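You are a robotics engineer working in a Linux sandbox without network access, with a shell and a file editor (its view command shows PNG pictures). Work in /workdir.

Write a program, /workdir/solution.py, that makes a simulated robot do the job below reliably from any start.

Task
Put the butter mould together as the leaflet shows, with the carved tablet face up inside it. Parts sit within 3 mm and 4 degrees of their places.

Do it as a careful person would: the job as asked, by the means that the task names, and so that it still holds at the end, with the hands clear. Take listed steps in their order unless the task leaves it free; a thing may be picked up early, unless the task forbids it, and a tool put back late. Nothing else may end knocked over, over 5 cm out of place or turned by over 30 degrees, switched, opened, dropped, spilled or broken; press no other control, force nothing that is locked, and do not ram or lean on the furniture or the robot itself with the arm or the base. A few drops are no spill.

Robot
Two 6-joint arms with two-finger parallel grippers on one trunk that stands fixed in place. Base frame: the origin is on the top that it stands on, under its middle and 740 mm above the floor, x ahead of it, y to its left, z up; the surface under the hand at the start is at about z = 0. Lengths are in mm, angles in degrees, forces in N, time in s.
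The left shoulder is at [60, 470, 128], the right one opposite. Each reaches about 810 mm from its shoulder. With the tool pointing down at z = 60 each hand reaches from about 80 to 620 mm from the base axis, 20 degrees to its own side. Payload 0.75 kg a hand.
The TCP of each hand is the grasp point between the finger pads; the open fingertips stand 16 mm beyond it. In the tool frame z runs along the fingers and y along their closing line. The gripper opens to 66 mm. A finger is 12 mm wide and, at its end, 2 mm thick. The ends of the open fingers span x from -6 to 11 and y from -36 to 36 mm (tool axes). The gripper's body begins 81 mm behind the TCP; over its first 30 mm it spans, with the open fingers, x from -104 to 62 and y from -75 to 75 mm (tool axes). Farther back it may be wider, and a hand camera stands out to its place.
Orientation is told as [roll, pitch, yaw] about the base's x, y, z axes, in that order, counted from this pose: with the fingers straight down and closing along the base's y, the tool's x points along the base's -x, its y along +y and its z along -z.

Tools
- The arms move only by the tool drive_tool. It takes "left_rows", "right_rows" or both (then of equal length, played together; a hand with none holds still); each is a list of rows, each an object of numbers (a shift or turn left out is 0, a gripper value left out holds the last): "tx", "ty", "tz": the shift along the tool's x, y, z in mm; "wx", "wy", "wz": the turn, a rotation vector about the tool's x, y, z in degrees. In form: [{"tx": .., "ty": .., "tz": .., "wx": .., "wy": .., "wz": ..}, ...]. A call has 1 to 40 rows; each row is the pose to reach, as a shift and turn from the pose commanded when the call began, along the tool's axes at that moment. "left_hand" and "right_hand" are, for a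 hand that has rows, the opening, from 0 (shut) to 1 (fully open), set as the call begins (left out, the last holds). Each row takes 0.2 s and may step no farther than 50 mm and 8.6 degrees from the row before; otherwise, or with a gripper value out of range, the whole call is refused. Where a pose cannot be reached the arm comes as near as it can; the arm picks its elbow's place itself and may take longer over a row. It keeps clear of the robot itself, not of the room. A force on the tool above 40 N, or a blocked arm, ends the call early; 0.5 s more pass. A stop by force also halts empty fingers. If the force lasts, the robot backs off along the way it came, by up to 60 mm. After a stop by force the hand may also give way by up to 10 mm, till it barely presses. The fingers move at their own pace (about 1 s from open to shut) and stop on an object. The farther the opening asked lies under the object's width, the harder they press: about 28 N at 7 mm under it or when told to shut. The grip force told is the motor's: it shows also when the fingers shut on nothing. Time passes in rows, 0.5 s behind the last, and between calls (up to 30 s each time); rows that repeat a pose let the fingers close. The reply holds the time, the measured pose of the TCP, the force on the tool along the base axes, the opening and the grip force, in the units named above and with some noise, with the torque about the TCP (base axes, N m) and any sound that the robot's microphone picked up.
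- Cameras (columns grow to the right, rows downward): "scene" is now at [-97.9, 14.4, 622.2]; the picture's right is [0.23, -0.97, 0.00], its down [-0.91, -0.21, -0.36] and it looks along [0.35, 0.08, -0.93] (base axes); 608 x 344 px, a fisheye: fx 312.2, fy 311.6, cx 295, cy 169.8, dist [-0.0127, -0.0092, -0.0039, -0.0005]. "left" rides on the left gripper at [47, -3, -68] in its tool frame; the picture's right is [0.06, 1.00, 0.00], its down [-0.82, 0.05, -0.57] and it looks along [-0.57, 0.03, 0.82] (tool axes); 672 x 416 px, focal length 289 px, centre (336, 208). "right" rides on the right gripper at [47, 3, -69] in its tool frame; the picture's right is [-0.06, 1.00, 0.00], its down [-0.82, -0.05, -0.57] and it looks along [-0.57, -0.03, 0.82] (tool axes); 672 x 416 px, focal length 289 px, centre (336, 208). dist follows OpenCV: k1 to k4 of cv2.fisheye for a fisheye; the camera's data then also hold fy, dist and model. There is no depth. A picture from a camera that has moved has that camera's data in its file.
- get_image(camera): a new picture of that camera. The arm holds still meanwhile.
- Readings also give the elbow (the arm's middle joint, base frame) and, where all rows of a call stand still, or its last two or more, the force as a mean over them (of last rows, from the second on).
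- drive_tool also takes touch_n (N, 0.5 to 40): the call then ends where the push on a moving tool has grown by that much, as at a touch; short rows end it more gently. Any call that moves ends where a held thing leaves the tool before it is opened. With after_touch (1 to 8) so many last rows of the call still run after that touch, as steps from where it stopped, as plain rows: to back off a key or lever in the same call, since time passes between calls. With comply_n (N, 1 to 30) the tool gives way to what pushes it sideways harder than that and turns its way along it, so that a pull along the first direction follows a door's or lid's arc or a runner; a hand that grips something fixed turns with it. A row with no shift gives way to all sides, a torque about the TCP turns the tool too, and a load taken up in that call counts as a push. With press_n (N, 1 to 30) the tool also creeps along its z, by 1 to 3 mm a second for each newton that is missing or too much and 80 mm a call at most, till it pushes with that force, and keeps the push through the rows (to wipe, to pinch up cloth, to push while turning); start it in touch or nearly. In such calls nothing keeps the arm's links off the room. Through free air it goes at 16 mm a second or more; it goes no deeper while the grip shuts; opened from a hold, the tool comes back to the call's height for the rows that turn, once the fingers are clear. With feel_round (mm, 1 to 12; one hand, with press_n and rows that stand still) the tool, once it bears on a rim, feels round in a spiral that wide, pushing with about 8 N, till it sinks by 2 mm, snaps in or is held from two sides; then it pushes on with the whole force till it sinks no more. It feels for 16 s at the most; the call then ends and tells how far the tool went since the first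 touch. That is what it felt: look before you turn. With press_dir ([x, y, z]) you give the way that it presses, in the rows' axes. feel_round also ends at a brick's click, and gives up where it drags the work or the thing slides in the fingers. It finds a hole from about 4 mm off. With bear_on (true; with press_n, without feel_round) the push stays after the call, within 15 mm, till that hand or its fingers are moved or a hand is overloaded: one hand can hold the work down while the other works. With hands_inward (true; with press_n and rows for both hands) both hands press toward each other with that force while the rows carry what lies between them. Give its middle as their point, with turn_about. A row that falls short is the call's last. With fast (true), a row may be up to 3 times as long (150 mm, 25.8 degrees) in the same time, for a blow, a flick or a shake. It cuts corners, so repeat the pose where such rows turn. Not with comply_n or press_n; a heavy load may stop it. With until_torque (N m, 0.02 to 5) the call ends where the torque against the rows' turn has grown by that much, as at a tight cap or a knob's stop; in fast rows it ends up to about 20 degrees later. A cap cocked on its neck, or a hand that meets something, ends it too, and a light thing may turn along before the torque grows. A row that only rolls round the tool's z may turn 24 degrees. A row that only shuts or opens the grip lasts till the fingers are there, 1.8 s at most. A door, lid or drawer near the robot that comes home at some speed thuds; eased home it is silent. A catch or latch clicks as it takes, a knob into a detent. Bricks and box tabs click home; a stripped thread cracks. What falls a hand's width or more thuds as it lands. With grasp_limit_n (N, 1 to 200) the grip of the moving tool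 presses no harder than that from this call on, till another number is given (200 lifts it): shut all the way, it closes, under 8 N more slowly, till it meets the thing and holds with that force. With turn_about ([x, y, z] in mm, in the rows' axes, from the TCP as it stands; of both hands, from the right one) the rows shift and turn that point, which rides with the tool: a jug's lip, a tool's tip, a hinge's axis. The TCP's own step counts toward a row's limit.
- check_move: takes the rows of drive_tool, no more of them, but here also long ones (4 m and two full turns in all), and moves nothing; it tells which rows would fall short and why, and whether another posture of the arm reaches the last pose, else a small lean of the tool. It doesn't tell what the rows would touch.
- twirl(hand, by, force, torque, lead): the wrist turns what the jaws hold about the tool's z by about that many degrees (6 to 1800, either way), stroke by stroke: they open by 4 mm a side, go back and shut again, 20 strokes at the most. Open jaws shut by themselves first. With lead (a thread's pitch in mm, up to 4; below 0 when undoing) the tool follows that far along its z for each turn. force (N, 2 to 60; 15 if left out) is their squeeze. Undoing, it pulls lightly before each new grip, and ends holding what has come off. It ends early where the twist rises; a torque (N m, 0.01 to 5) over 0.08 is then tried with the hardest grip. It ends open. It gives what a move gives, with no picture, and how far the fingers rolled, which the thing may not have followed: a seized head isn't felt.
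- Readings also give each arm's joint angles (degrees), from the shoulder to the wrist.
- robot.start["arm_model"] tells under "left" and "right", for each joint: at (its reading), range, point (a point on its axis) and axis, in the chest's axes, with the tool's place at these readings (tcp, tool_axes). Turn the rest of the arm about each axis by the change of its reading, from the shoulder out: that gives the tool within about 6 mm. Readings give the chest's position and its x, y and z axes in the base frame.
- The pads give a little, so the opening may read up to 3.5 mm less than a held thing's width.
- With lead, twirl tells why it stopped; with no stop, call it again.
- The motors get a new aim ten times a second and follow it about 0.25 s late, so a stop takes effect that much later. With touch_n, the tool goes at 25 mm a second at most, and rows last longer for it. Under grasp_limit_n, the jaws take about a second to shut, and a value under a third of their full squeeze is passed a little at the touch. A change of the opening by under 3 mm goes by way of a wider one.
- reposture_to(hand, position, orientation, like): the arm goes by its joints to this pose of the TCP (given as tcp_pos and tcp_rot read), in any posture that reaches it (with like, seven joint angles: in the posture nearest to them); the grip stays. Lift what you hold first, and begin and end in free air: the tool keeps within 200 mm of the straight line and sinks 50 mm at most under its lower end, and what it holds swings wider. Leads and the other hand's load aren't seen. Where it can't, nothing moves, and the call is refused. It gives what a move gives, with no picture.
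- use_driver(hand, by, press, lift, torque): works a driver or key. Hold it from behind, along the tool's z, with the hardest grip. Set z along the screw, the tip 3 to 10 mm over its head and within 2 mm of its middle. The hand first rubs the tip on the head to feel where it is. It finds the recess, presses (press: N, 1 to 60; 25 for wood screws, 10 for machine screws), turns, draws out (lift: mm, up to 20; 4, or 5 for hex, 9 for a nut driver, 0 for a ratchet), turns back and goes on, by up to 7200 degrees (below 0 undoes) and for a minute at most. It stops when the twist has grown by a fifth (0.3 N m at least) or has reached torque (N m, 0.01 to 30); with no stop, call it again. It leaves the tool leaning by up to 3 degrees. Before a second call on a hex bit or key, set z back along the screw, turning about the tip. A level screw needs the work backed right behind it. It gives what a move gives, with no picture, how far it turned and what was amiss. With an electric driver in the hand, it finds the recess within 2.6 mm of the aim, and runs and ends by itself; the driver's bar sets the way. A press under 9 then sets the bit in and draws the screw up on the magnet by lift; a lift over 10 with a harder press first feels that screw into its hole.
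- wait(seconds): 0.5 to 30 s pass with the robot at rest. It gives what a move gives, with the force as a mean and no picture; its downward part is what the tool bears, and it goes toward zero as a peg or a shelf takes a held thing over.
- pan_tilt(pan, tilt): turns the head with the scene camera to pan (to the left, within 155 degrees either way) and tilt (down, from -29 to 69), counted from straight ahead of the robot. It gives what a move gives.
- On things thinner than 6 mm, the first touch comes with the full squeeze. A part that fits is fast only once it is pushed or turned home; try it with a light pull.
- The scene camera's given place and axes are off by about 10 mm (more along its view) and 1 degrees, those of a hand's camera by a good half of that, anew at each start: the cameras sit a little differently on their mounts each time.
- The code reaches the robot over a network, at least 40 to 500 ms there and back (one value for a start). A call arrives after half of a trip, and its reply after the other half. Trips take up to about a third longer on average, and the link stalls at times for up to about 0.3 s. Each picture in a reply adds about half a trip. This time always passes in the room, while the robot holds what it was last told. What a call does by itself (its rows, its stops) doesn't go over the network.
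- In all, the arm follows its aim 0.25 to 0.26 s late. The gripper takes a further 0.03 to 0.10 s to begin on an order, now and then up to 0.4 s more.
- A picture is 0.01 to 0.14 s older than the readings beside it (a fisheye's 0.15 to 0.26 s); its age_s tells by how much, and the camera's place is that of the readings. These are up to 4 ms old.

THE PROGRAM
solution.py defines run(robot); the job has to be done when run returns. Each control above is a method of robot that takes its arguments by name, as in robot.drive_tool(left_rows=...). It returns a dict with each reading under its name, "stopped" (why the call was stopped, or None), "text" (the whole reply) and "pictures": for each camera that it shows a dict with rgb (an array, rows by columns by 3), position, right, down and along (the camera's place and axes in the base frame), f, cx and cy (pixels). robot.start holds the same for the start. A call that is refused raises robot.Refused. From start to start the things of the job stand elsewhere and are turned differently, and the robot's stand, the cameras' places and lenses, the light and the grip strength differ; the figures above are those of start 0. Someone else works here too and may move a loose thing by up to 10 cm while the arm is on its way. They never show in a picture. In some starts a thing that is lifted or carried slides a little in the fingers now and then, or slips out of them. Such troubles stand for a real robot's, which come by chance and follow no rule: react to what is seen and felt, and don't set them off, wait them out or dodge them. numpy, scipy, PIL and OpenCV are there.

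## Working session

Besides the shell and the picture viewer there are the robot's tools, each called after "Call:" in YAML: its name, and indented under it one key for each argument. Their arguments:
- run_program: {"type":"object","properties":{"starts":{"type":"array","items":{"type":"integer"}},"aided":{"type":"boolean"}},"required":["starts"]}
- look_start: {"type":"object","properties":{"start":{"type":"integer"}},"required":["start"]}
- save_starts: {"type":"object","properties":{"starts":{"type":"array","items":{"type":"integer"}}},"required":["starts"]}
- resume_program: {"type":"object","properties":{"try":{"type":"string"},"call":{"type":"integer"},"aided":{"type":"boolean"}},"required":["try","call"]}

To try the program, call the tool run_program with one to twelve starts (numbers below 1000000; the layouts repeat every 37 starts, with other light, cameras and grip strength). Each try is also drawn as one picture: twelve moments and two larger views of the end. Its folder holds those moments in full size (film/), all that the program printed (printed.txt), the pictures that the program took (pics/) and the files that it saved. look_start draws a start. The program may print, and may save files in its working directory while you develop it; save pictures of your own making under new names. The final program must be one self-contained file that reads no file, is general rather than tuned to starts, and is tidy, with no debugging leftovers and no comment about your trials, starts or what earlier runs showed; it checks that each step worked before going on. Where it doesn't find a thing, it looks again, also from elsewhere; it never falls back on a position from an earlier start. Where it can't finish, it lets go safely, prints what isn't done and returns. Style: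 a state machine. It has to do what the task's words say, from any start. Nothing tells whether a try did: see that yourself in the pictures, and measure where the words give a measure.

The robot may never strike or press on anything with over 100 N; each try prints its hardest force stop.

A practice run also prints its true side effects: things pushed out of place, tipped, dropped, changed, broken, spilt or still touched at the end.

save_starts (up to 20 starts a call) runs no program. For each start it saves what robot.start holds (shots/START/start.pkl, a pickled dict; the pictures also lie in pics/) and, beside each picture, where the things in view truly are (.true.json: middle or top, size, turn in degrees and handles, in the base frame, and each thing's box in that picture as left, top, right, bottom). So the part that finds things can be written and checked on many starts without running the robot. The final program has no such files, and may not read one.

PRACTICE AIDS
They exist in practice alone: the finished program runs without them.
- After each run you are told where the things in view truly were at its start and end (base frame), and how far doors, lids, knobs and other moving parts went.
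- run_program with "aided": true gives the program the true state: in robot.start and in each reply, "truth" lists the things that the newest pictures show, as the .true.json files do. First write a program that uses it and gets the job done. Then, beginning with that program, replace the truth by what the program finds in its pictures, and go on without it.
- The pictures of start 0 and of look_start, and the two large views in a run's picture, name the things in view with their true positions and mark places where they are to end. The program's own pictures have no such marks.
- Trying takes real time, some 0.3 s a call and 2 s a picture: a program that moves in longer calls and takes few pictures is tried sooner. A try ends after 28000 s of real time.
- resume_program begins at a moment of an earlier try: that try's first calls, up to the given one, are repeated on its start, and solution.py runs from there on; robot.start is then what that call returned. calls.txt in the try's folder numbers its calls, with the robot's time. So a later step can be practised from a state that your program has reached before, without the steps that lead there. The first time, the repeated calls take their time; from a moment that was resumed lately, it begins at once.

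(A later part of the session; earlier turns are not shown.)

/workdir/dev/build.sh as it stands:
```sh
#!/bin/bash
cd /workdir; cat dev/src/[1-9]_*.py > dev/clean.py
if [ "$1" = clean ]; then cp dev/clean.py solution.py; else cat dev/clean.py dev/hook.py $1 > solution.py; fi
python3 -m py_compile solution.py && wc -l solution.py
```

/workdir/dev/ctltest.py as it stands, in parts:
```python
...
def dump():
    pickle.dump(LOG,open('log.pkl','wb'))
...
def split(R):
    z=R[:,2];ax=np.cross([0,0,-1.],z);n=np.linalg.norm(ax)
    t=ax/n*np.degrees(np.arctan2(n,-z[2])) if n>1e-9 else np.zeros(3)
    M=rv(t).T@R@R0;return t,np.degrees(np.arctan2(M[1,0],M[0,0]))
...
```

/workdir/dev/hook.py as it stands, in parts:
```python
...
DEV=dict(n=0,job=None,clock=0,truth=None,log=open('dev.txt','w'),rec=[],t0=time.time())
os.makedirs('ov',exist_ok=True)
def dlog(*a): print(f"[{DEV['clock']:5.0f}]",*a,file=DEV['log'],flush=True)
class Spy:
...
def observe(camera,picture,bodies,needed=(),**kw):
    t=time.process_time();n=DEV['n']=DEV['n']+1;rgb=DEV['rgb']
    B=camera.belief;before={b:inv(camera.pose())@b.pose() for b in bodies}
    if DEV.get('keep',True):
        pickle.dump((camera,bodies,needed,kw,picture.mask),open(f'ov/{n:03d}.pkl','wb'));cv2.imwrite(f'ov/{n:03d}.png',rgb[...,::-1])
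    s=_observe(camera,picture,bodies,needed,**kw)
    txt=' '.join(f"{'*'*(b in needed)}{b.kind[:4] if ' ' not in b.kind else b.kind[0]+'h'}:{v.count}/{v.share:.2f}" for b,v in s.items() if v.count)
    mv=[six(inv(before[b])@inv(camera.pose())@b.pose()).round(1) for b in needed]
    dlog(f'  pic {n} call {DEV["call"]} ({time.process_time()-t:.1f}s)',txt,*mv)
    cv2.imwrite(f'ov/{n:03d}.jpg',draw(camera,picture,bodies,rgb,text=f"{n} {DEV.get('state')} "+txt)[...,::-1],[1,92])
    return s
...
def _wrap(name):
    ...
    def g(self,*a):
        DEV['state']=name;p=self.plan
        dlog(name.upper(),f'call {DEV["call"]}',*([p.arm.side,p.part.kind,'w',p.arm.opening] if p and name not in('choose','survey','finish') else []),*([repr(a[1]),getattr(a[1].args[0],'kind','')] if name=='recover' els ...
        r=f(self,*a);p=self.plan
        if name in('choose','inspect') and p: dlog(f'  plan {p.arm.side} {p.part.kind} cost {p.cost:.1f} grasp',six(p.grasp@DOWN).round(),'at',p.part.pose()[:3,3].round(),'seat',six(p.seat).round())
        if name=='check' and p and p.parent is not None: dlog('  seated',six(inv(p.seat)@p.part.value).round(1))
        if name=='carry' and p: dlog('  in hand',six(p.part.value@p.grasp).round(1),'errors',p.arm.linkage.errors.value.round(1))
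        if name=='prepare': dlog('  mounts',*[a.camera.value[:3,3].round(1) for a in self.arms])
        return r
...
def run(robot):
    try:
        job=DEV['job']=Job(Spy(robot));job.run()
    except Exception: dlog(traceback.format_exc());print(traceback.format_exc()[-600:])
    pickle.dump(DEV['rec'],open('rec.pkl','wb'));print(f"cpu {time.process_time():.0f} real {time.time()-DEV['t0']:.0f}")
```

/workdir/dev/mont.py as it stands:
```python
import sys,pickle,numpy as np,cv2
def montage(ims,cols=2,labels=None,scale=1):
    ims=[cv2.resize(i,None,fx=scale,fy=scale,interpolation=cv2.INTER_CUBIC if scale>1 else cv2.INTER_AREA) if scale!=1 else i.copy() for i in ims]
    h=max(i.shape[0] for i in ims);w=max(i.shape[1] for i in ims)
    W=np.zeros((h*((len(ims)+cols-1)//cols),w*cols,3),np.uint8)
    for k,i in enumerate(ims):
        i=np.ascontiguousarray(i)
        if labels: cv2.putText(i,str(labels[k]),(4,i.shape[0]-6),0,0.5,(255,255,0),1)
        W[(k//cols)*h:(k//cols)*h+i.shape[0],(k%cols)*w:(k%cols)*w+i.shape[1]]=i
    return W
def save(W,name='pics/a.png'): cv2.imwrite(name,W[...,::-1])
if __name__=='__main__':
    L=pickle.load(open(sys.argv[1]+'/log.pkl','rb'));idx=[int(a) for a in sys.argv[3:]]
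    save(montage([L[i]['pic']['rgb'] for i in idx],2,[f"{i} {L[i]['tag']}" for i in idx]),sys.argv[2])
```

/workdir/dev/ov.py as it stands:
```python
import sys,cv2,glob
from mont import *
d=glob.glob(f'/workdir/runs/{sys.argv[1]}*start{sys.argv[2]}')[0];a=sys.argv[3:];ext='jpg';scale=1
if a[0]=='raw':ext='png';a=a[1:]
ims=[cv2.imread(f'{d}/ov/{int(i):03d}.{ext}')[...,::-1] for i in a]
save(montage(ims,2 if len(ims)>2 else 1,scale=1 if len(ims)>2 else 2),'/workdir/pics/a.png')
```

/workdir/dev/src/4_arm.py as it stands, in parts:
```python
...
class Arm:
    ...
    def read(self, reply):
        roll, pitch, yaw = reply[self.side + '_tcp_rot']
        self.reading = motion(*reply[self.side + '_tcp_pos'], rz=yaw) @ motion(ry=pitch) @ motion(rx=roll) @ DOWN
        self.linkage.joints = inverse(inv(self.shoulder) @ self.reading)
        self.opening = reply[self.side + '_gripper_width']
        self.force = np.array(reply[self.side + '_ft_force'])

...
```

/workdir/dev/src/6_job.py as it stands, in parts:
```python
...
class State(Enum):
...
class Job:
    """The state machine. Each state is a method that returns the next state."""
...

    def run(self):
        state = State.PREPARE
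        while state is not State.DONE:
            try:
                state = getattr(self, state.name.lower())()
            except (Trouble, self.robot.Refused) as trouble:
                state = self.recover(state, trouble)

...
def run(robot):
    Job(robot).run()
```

```bash
cd /workdir/dev; cat >> dbg.py <<'E'
import io
def pdump(obj,path):
    G=globals()
    class P(pickle.Pickler):
        def persistent_id(s,o):
            if isinstance(o,type) and G.get(o.__name__) is o and o.__module__==G['Belief'].__module__: return 'c:'+o.__name__
            if isinstance(o,G['Shape']): return 's:'+[k for k,v in G['SHAPES'].items() if v is o][0]
            if type(o).__name__=='Spy': return 'robot'
            if type(o).__name__=='Picture': return 'none'
    with open(path,'wb') as f:P(f).dump(obj)
def pload(path,robot=None):
    G=globals()
    class U(pickle.Unpickler):
        def persistent_load(s,i): return robot if i=='robot' else None if i=='none' else G[i[2:]] if i[0]=='c' else G['SHAPES'][i[2:]]
    return U(open(path,'rb')).load()
E
python3 - <<'E'
s=open('hook.py').read()
s=s.replace("pickle.dump((camera,bodies,needed,kw,picture.mask),open(f'ov/{n:03d}.pkl','wb'))","pdump((camera,bodies,needed,kw,np.packbits(picture.mask)),f'ov/{n:03d}.pkl')")
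s=s.replace("        DEV['state']=name;p=self.plan\n","        DEV['state']=name;p=self.plan\n        if name!='recover':pdump(self,f'st/{DEV[\"call\"]}_{name}.pkl')\n")
s=s.replace("os.makedirs('ov',exist_ok=True)","os.makedirs('ov',exist_ok=True);os.makedirs('st',exist_ok=True)")
s=s.replace("        job=DEV['job']=Job(Spy(robot));job.run()\n","""        if 'RESUME' in globals():
            spy=Spy(robot);f=RESUME.split('/')[-1][:-4].split('_',1);spy.calls=DEV['call']=int(f[0])
            job=DEV['job']=pload('/workdir/runs/'+RESUME,spy)
            if 'experiment' in globals(): experiment(job)
            else: job.run(State[f[1].upper()])
        else: job=DEV['job']=Job(Spy(robot));job.run()
""")
open('hook.py','w').write(s)
s=open('src/6_job.py').read()
s=s.replace("    def run(self):\n        state = State.PREPARE\n","    def run(self, state=State.PREPARE):\n")
open('src/6_job.py','w').write(s)
E
./build.sh
```

```text
1485 solution.py
```

Call:
run_program:
  starts: [1]

```text
start 1: the program ran to its end; ended at 218 s after 116 calls; force stops 0; side effects: bm tablet is still touched; picture: runs/010_start1/film.png
truly, at the start (base frame, mm): butter mould base middle [214.0, 55.0, 14.0], turned -51.0 degrees; carved tablet middle [307.0, -358.0, 9.0], turned -112.0 degrees; grooved side middle [155.0, 311.0, 38.0], turned -95.0 degrees; end board middle [310.0, 417.0, 34.0], turned -79.0 degrees; wooden clamp middle [177.0, -126.0, 23.0], turned -88.0 degrees; grooved side middle [211.0, 306.0, 38.0], turned -95.0 degrees; end board middle [329.0, 323.0, 34.0], turned -79.0 degrees; wooden clamp middle [269.0, -173.0, 23.0], turned -104.0 degrees; butter rammer middle [187.0, -300.0, 32.0], turned -81.0 degrees; end holder middle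 [319.0, 370.0, 8.0], turned -79.0 degrees; side holder middle [183.0, 309.0, 8.0], turned -95.0 degrees; leaflet middle [523.0, -6.0, 133.0], turned -98.0 degrees
truly, at the end (base frame, mm): butter mould base middle [216.0, 11.0, 14.0], turned 0.0 degrees; carved tablet middle [215.0, 11.0, 49.0], turned 0.0 degrees; grooved side middle [155.0, 311.0, 38.0], turned -95.0 degrees; end board middle [310.0, 417.0, 34.0], turned -79.0 degrees; wooden clamp middle [177.0, -126.0, 23.0], turned -88.0 degrees; grooved side middle [211.0, 306.0, 38.0], turned -95.0 degrees; end board middle [329.0, 323.0, 34.0], turned -79.0 degrees; wooden clamp middle [269.0, -173.0, 23.0], turned -104.0 degrees; butter rammer middle [187.0, -300.0, 32.0], turned -81.0 degrees; side holder middle [183.0, 309.0, 8.0], turned -95.0 degrees; leaflet middle [523.0, -6.0, 133.0], turned -98.0 degrees; end holder middle [319.0, 370.0, 8.0], turned -79.0 degrees
trouble in INSERT Trouble('the tablet does not go in') 
cpu 17 real 304
```

```bash
cd /workdir; cat runs/010_start1/dev.txt | cut -c1-220; head -20 runs/010_start1/calls.txt | cut -c1-100
```

```text
[    4] PREPARE call 4
[    4]   pic 1 call 5 (0.6s) base:454/0.97 sh:228/0.82 eh:133/0.92 ramm:109/0.98 tabl:79/0.80 clam:89/0.94 clam:97/0.90 side:154/0.63 side:154/0.69 end:47/0.87 end:45/0.91
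[   25]   mounts [ 50.4  -8.7 -70.9] [ 45.5   6.3 -70.8]
[   25] SURVEY call 19
[   25]   pic 2 call 20 (0.2s) base:454/0.97 sh:228/0.81 eh:134/0.91 ramm:109/0.98 tabl:79/0.77 clam:89/0.96 clam:97/0.89 side:154/0.66 side:154/0.67 end:47/0.89 end:45/0.91
[   25]   pic 3 call 20 (0.2s) base:454/0.97 sh:227/0.81 eh:134/0.91 ramm:109/0.98 tabl:79/0.78 clam:89/0.96 clam:97/0.89 side:154/0.66 side:154/0.67 end:47/0.89 end:45/0.91
[   25] CHOOSE call 20
[   25]   plan left base cost 0.2 grasp [ -3.   0.  37.   0.  -0. 180.] at [211.  38.   0.] seat [214.  12.   0.   0.   0. 180.]
[   25] INSPECT call 20 left base w 65.4
[   31]   pic 4 call 22 (0.7s) *base:506/0.88 tabl:69/0.94 clam:93/0.92 clam:48/0.85 [ 30.8 -11.2   3.4   3.5  -2.5   7. ]
[   31]   plan left base cost 0.2 grasp [ -3.   0.  37.   0.  -0. 180.] at [213.  48.   0.] seat [214.  12.   0.   0.   0. 180.]
[   31] GRASP call 22 left base w 65.4
[   38]   pic 5 call 25 (0.3s) *base:651/0.63 clam:39/0.85 [-1.8  1.  -3.4  0.9 -0.1 -0.1]
[   48] CARRY call 30 left base w 50.7
[   51]   pic 6 call 32 (0.5s) *base:620/0.60 clam:33/0.88 [-0.2 -1.  -0.1 -0.2  0.4 -0. ]
[   51]   in hand [-0.1  0.9 -0.6 -0.2 -0.3  0. ] errors [-2.1 -0.2  1.7  3.9 -2.6  3.1]
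[   51] INSERT call 32 left base w 50.7
[   53]     n4 miss [ 1.7 -0.8 -0.6 -0.4 -0.2 -0. ] F [ 0.  2. 10.] dq [ 0.15  0.11  0.21  0.03 -0.71  0.1 ] w 50.7
[   53] RELEASE call 33 left base w 50.7
[   59] CHECK call 37 left base w 61.9
[   61]   pic 7 call 39 (0.6s) *base:619/0.60 sh:109/0.97 clam:52/0.60 clam:198/0.80 side:18/0.94 [-4.5 -0.4 -2.7 -1.2  0.5  0.2]
[   61] CHOOSE call 39
[   61]   plan right tablet cost 0.9 grasp [  9.  -0.  24.   0.  -0. 180.] at [ 303. -361.   -0.] seat [ 0.  0. 20.  0.  0.  0.]
[   61] INSPECT call 39 right tablet w 65.5
[   72]   pic 8 call 42 (0.4s) ramm:120/0.98 *tabl:124/0.86 [-7.8 -4.3  2.6  0.6  2.1  1.6]
[   72]   plan right tablet cost 0.8 grasp [  9.  -0.  24.   0.  -0. 180.] at [ 306. -362.   -0.] seat [ 0.  0. 20.  0.  0.  0.]
[   72] GRASP call 42 right tablet w 65.5
[   79]   pic 9 call 45 (0.3s) ramm:60/0.90 *tabl:263/0.90 [ 1.5 -0.6  0.1  1.   1.  -0.2]
[   83]   pic 10 call 47 (0.1s) ramm:64/0.80 *tabl:255/0.96 [ 0.   0.2 -0.3  0.  -0.2  0. ]
[   92] CARRY call 51 right tablet w 49.0
[   98]   pic 11 call 53 (0.5s) *base:304/0.89 *tabl:251/0.97 clam:92/0.85 [ 0.   0.  -0.3 -0.3 -0.2  0.4] [-10.9   5.7   4.5  -0.4   0.   -0.5]
[   98]   in hand [ 1.  -0.2 -3.  -0.3  0.1 -0.3] errors [ 0.5  0.1 -0.5  0.5 -3.   1. ]
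[   98] INSERT call 53 right tablet w 49.0
[  102]     n15 miss [ 1.5  0.8  9.3  0.2 -0.1 -0. ] F [0. 1. 1.] dq [-0.14 -0.12 -0.31  0.    0.18 -0.15] w 49.0
[  102]   pic 12 call 55 (0.3s) *base:340/0.81 *tabl:251/0.98 clam:61/0.74 [-0.1 -0.  -0.1 -0.  -0.   0. ] [-1.  -0.1 -0.1  0.1 -0.3 -0.2]
[  105]     n3 miss [ 2.5  1.6 17.8  0.5  0.1  0.1] F [ 0.  0. -3.] dq [ 0.01 -0.19  0.43  0.02 -0.66 -0.08] w 49.0
[  108]     n14 miss [-0.   0.1 11.1  0.1  0.1 -0.1] F [0. 1. 1.] dq [-0.05 -0.11  0.01  0.14  0.03 -0.23] w 49.0
[  108]   pic 13 call 58 (0.2s) *base:333/0.82 *tabl:251/0.98 clam:66/0.74 [-0.1 -0.  -0.1 -0.  -0.  -0. ] [-0.7  0.1 -0.4  0.1 -0.1 -0. ]
[  111]     n5 miss [ 1.4  0.1  5.9  0.1 -0.   0.4] F [-0.  0.  0.] dq [-0.16  0.16  0.18  0.02 -0.47  0.23] w 49.0
[  112]     n3 miss [ 1.   0.5 20.3  0.4 -0.1  0.5] F [ 1.  4. -1.] dq [ 0.05  0.01  0.67  0.01 -0.99  0.18] w 49.0
[  116]     n14 miss [-0.3  0.5 12.   0.   0.1  0.1] F [-0. -0.  0.] dq [ 0.02  0.08 -0.14  0.08  0.06  0.09] w 49.0
[  116]   pic 14 call 62 (0.2s) *base:336/0.82 *tabl:251/0.98 clam:67/0.78 [-0.   0.  -0.1 -0.  -0.  -0. ] [ 0.1  0.3 -0.3  0.  -0.1 -0.1]
[  118]     n5 miss [-0.2 -0.4  6.7 -0.1  0.2  0.3] F [-0.  1.  6.] dq [-0.05  0.26  0.18  0.12 -0.28  0.2 ] w 49.0
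[  120]     n3 miss [ 0.2  0.  19.3  0.2 -0.1  0.3] F [ 0.  1. -2.] dq [ 0.05 -0.12  0.54 -0.19 -0.8   0.13] w 49.0
[  123]     n14 miss [-0.1  0.6 10.3  0.1 -0.2 -0.1] F [0. 1. 1.] dq [ 0.12 -0.13 -0.1  -0.22  0.07  0.07] w 49.0
[  123]   pic 15 call 66 (0.2s) *base:333/0.81 *tabl:252/0.93 clam:66/0.76 [-0.3  0.   0.2 -0.   1.  -0. ] [-0.2 -0.  -0.2  0.  -0.1 -0. ]
[  126]     n4 miss [ 1.4 -0.1  6.4 -0.  -0.1 -0.2] F [-1. -1.  1.] dq [-0.09  0.23  0.17 -0.15 -0.42 -0.22] w 49.0
[  127]     n3 miss [ 1.4  0.1 18.9  0.1 -0.4 -0.1] F [-0. -1. -3.] dq [ 0.11 -0.03  0.35 -0.25 -0.51  0.18] w 49.0
[  131]     n14 miss [ 0.7  0.5 12.7 -0.   0.1  0.1] F [-1. -2.  0.] dq [-0.08  0.21 -0.24  0.06  0.08  0.04] w 49.0
[  131]   pic 16 call 70 (0.2s) *base:336/0.82 *tabl:251/0.92 clam:68/0.81 [-0.   0.  -0.  -0.   0.1 -0. ] [-0.2  0.2  0.1  0.  -0.1 -0. ]
[  133]     n5 miss [ 1.6 -0.8  6.3  0.  -0.  -0.2] F [-0. -2.  5.] dq [-0.18  0.08  0.4  -0.04 -0.51 -0.37] w 49.0
[  135]     n3 miss [ 1.7 -0.5 20.2  0.2 -0.4 -0.4] F [ 1.  2. -1.] dq [ 0.1  -0.02  0.61 -0.23 -0.88 -0.03] w 49.0
[  138]     n14 miss [-0.9 -0.5 11.7  0.  -0.   0.1] F [0. 0. 1.] dq [ 0.08 -0.22  0.32 -0.   -0.13  0.19] w 49.0
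[  138]   pic 17 call 74 (0.1s) *base:333/0.81 *tabl:251/0.92 clam:66/0.80 [-0.   0.  -0.1 -0.   0.  -0. ] [-0.3 -0.1 -0.1 -0.  -0.  -0. ]
[  141]     n5 miss [-0.2 -0.8  7.7 -0.1  0.1 -0. ] F [-0.  0.  6.] dq [-0.06  0.17  0.53  0.11 -0.6  -0.11] w 49.0
[  142]     n3 miss [ 0.2 -0.1 19.6  0.4 -0.1  0.1] F [-0. -1. -4.] dq [-0.01 -0.24  0.62 -0.02 -0.92  0.12] w 49.0
[  146]     n14 miss [ 0.4 -0.  13.7 -0.2 -0.1 -0.3] F [ 1.  3. -1.] dq [ 0.01  0.2  -0.03 -0.13 -0.04 -0.26] w 49.0
[  146]   pic 18 call 78 (0.2s) *base:331/0.81 *tabl:250/0.84 clam:69/0.78 [ 0.   0.   0.2  0.   0.7 -0. ] [ 0.3 -0.  -0.2 -0.  -0.  -0.1]
[  149]     n6 miss [-0.  -0.7  8.4 -0.3  0.2 -0.2] F [-1. -1.  6.] dq [-0.06  0.46  0.15  0.09 -0.23 -0.33] w 49.0
[  150]     n3 miss [ 0.3 -0.1 19.5  0.1 -0.2 -0.2] F [ 0.  1. -2.] dq [ 0.09 -0.29  0.55 -0.24 -0.77  0.16] w 49.0
[  154]     n14 miss [ 0.8  0.9 10.3  0.4  0.1  0.2] F [-1. -1. -1.] dq [-0.16 -0.13 -0.11  0.25 -0.09 -0.03] w 49.0
[  154]   pic 19 call 82 (0.1s) *base:337/0.81 *tabl:252/0.98 clam:66/0.80 [ 0.1  0.   0.2  0.   0.4 -0. ] [ 0.1 -0.   0.4  0.   0.1  0. ]
[  156]     n3 miss [ 0.7  0.6 20.4  0.4  0.3  0.1] F [ 0.  1. -3.] dq [ 0.04 -0.01  0.46 -0.09 -0.49  0.07] w 49.0
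[  160]     n14 miss [ 0.5 -0.4 11.4 -0.1 -0.  -0.1] F [1. 2. 1.] dq [-0.03 -0.02 -0.07 -0.09  0.18 -0.09] w 49.0
[  160]   pic 20 call 85 (0.1s) *base:337/0.82 *tabl:252/0.98 clam:66/0.76 [ 0.1  0.   0.2  0.   0.1 -0. ] [ 0.   0.   0.1  0.   0.  -0. ]
[  162]     n5 miss [ 1.1 -0.8  7.4 -0.1 -0.1  0.3] F [-1.  0.  5.] dq [-0.12  0.19  0.44 -0.07 -0.59  0.17] w 49.0
[  163]     n3 miss [ 1.4 -0.5 20.8  0.  -0.2  0.4] F [-1. -0. -2.] dq [ 0.01  0.1   0.3  -0.05 -0.53  0.13] w 49.0
[  167]     n14 miss [-0.9 -0.2 11.7 -0.1 -0.1  0.1] F [-1. -2. -1.] dq [ 0.13 -0.09  0.1  -0.08  0.03  0.24] w 49.0
[  167]   pic 21 call 89 (0.1s) *base:334/0.82 *tabl:252/0.98 clam:68/0.76 [ 0.1  0.   0.1  0.   0.1 -0. ] [ 0.2 -0.1  0.2 -0.   0.  -0. ]
[  169]     n3 miss [-1.1  0.4 21.8  0.2 -0.1  0.1] F [ 1. -0. -4.] dq [ 0.02  0.01  0.38 -0.02 -0.62  0.03] w 49.0
[  173]     n14 miss [-0.3 -0.5 13.1 -0.  -0.1 -0.1] F [1. 0. 0.] dq [ 0.04 -0.06  0.33 -0.07 -0.25 -0.05] w 49.0
[  173]   pic 22 call 92 (0.1s) *base:337/0.82 *tabl:252/0.97 clam:69/0.75 [ 0.1 -0.   0.1  0.   0.  -0. ] [ 0.1  0.1  0.1  0.   0.  -0. ]
[  175]     n5 miss [-0.1 -0.5  7.4 -0.2  0.1 -0.2] F [0. 0. 6.] dq [ 0.    0.32  0.21 -0.03 -0.29 -0.22] w 49.0
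[  177]     n3 miss [ 0.1  0.8 20.2 -0.   0.  -0.2] F [-0. -0. -3.] dq [-0.    0.2  -0.01  0.06 -0.38 -0.01] w 49.0
[  180]     n14 miss [-0.7  0.6 11.5  0.1  0.3  0.1] F [-1. -2. -1.] dq [-0.02  0.05 -0.18  0.28  0.16  0.  ] w 49.0
[  180]   pic 23 call 96 (0.2s) *base:334/0.81 *tabl:253/1.00 clam:68/0.79 [-0.2  0.   0.3  0.   0.8 -0.1] [-0.  -0.   0.2  0.   0.1 -0. ]
[  182]     n3 miss [-0.5  1.2 21.4  0.2  0.8  0.1] F [-0. -1. -2.] dq [ 0.04  0.1   0.19 -0.15 -0.45  0.08] w 49.0
[  186]     n14 miss [-0.2  0.4 11.8 -0.  -0.1 -0.2] F [-1. -2.  0.] dq [ 0.06  0.03 -0.1  -0.06  0.07 -0.14] w 49.0
[  186]   pic 24 call 99 (0.1s) *base:338/0.81 *tabl:253/1.00 clam:67/0.79 [ 0.   0.   0.1  0.   0.1 -0. ] [ 0.   0.1 -0.1  0.  -0.  -0. ]
[  189]     n5 miss [-0.1 -0.8  7.  -0.4  0.1  0.1] F [0. 3. 6.] dq [-0.    0.37  0.03 -0.04 -0.01  0.13] w 49.0
[  190]     n3 miss [ 0.3 -0.6 19.4  0.  -0.1  0.2] F [ 0. -1. -2.] dq [-0.01 -0.25  0.71 -0.05 -0.91  0.  ] w 49.0
[  194]     n14 miss [ 0.3 -0.5 12.7  0.   0.1  0.2] F [ 1.  0. -0.] dq [-0.09 -0.03  0.2   0.09 -0.14  0.03] w 49.0
[  194]   pic 25 call 103 (0.2s) *base:338/0.83 *tabl:256/1.00 clam:68/0.78 [-0.2 -0.   0.2 -0.   0.9 -0. ] [-0.   0.2 -0.   0.  -0.  -0.1]
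[  196]     n3 miss [ 0.8  0.2 22.8  0.1  0.8  0.3] F [-1. -1. -2.] dq [ 0.02  0.17  0.07 -0.15 -0.4   0.16] w 49.0
[  200]     n14 miss [ 0.3  0.8 12.5 -0.  -0.1 -0. ] F [-0. -2. -0.] dq [ 0.04  0.18 -0.24 -0.09  0.03  0.04] w 49.0
[  200]   pic 26 call 106 (0.1s) *base:342/0.80 *tabl:256/1.00 clam:69/0.78 [-0.   0.  -0.  -0.   0.1 -0. ] [-0.1  0.  -0.1  0.   0.   0. ]
[  202]     n5 miss [-0.2 -0.2  8.2 -0.1  0.   0. ] F [-0. -2.  5.] dq [ 0.01  0.33  0.35 -0.   -0.56 -0.01] w 49.0
[  203]     n3 miss [ 0.3  0.8 19.7  0.5 -0.2 -0.3] F [-0. -0. -3.] dq [-0.   -0.26  0.54 -0.01 -0.89 -0.39] w 49.0
[  207]     n14 miss [ 0.7 -0.5 10.9 -0.  -0.1  0. ] F [1. 2. 1.] dq [-0.06 -0.13  0.01 -0.08  0.11 -0.  ] w 49.0
[  207]   pic 27 call 110 (0.1s) *base:344/0.79 *tabl:204/1.00 clam:67/0.75 [-0.1 -0.  -0.  -0.   0.1  0. ] [-0.2 -0.1 -0.  -0.  -0.   0. ]
[  209]     n4 miss [-0.5  0.   7.5 -0.2  0.2 -0. ] F [-0. -1.  4.] dq [ 0.    0.44  0.    0.12 -0.16 -0.06] w 49.0
[  211]     n3 miss [-0.4  1.6 20.2  0.3 -0.  -0.3] F [-0. -1. -3.] dq [ 0.07 -0.04  0.42 -0.03 -0.9  -0.23] w 49.0
[  214]     n14 miss [-0.1 -0.1 12.9 -0.   0.1 -0.2] F [1. 2. 1.] dq [-0.02  0.06  0.08  0.07 -0.07 -0.24] w 49.0
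[  214]   pic 28 call 114 (0.1s) *base:342/0.81 *tabl:202/1.00 clam:69/0.80 [-0.  0. -0.  0.  0.  0.] [ 0.1  0.  -0.1 -0.  -0.  -0. ]
[  217]     n5 miss [ 1.1 -0.8  7.1 -0.3 -0.2 -0.1] F [ 0. -0.  4.] dq [-0.01  0.32  0.13 -0.32 -0.24 -0.05] w 49.0
[  218]     n3 miss [ 3.   0.  20.  -0.1 -0.7 -0.2] F [-0. -1. -2.] dq [ 0.01  0.09  0.2  -0.41 -0.65 -0.  ] w 49.0
[  218] RECOVER call 116 right tablet w 49.0 Trouble('the tablet does not go in') 
1 1.3 s pan_tilt
2 1.6 s get_image
3 2.7 s reposture_to
4 3.8 s reposture_to
5 4.0 s get_image
6 9.5 s drive_tool
7 11.3 s drive_tool
8 12.3 s drive_tool
9 12.6 s get_image
10 14.8 s drive_tool
11 15.8 s drive_tool
12 16.1 s get_image
13 18.3 s drive_tool
14 20.1 s drive_tool
15 21.1 s drive_tool
16 21.4 s get_image
17 23.5 s drive_tool
18 24.6 s drive_tool
19 24.9 s get_image
20 25.4 s get_image
```

```bash
cd /workdir; python3 dev/ov.py 010 1 4 5 7 9 11 14
```

```text
(no output)
```

View /workdir/pics/a.png

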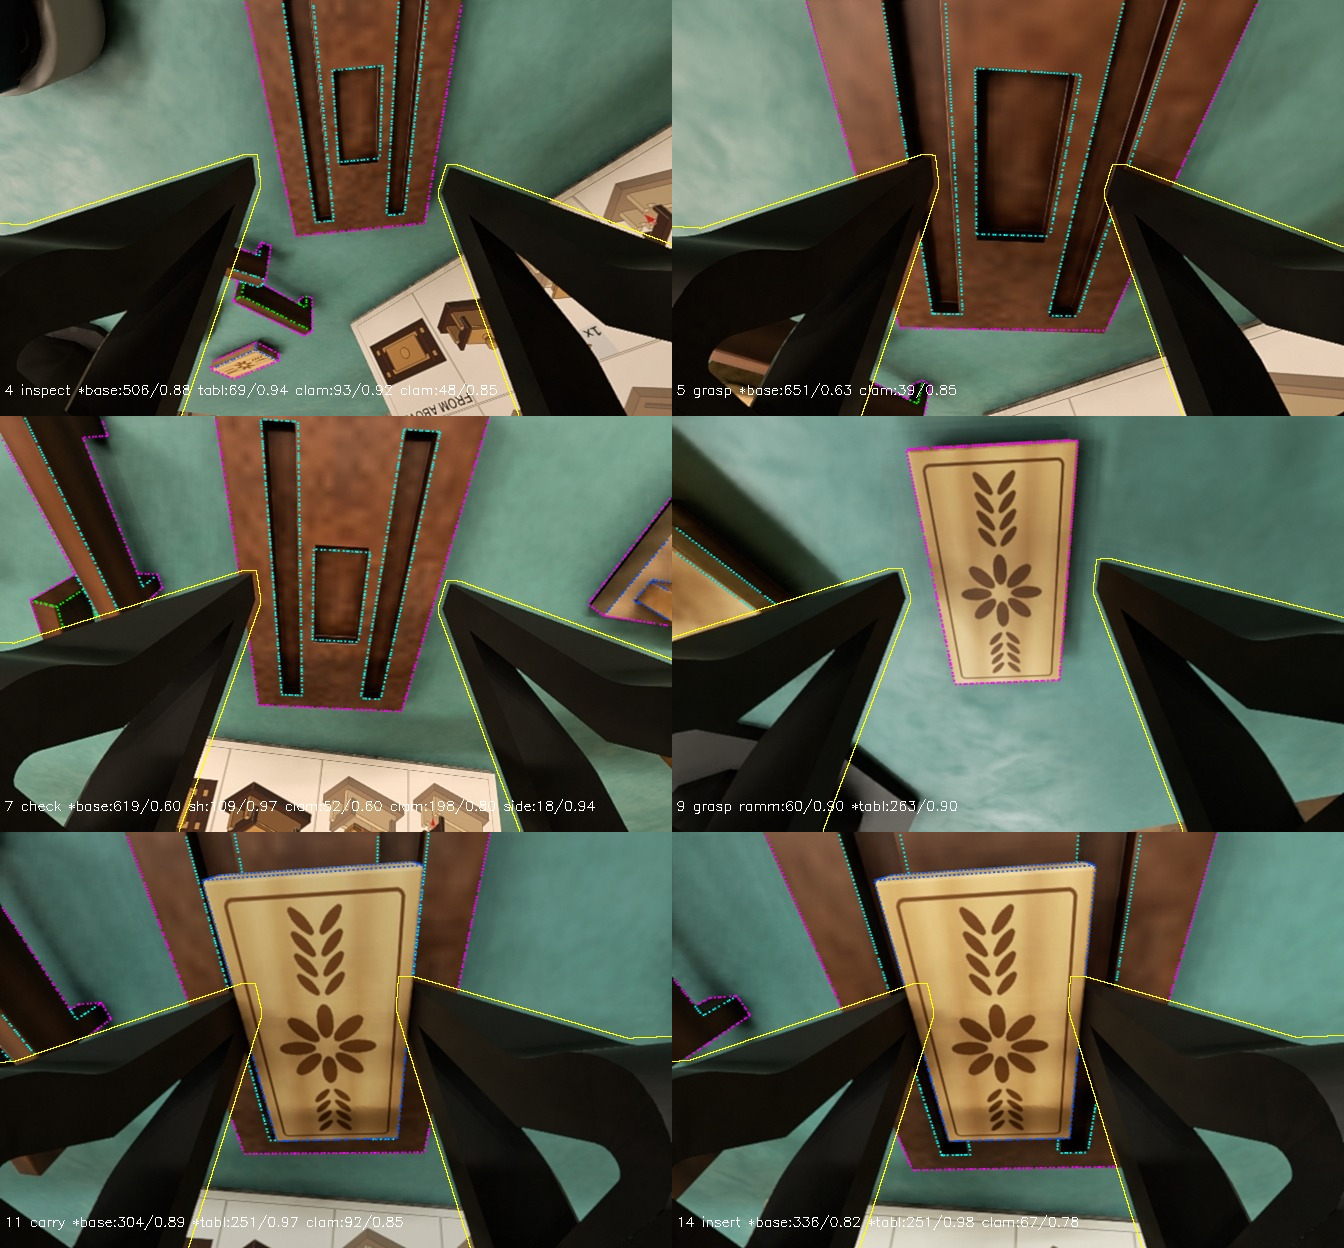

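View /workdir/runs/010_start1/film.png

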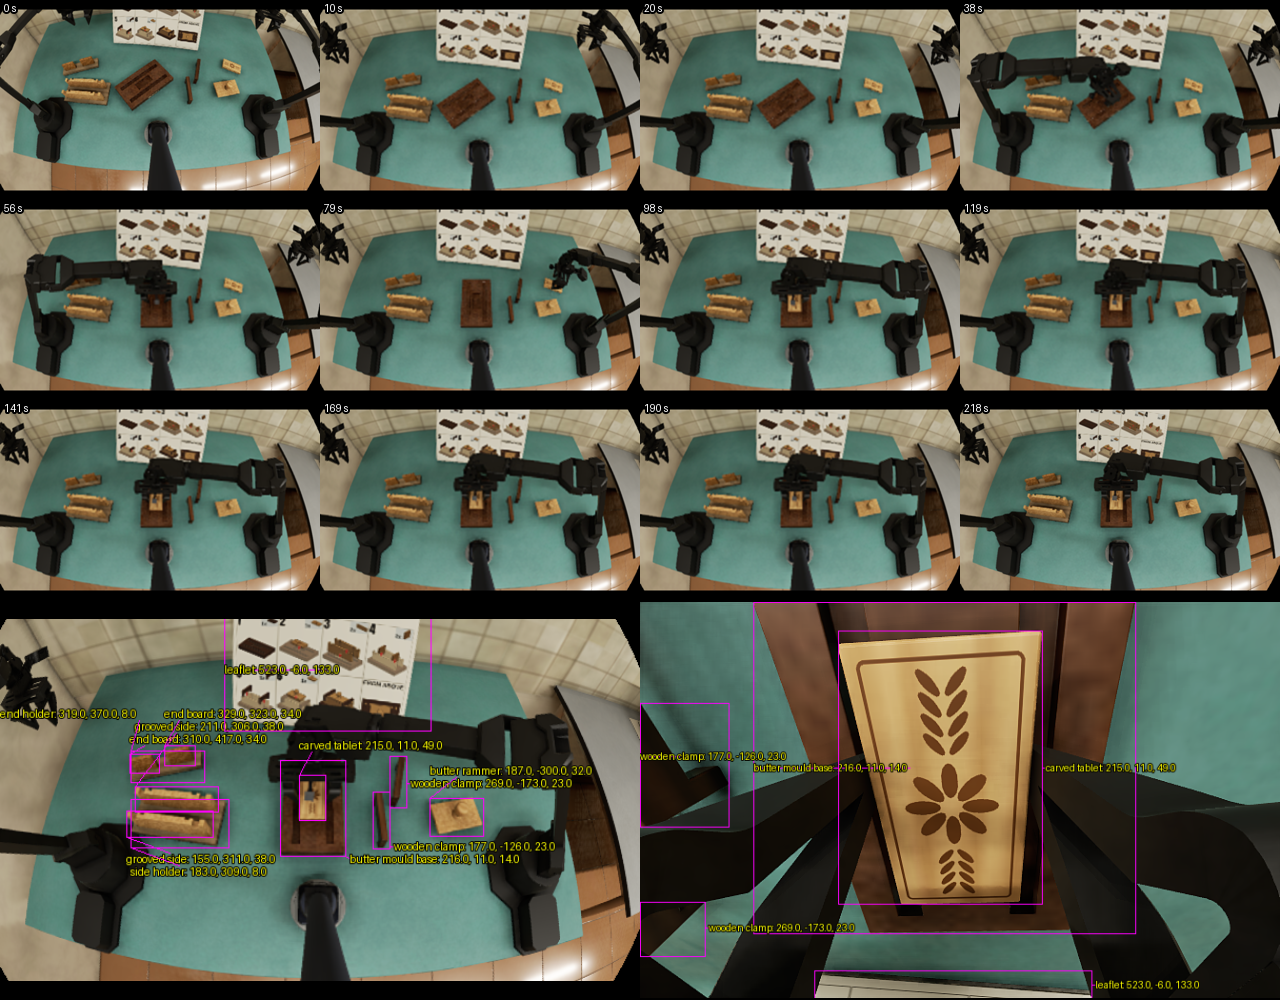

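```bash
cd /workdir; python3 - <<'E'
import cv2,numpy as np
a=cv2.imread('runs/010_start1/ov/005.png')[0:340,130:560];b=cv2.imread('runs/010_start1/ov/007.png')[0:340,130:560]
g=lambda i:cv2.resize((255*(i/255.)**.6).astype(np.uint8),None,fx=2.2,fy=2.2,interpolation=cv2.INTER_CUBIC)
cv2.imwrite('pics/a.png',np.hstack([g(a),g(b)]))
E
```

```text
(no output)
```

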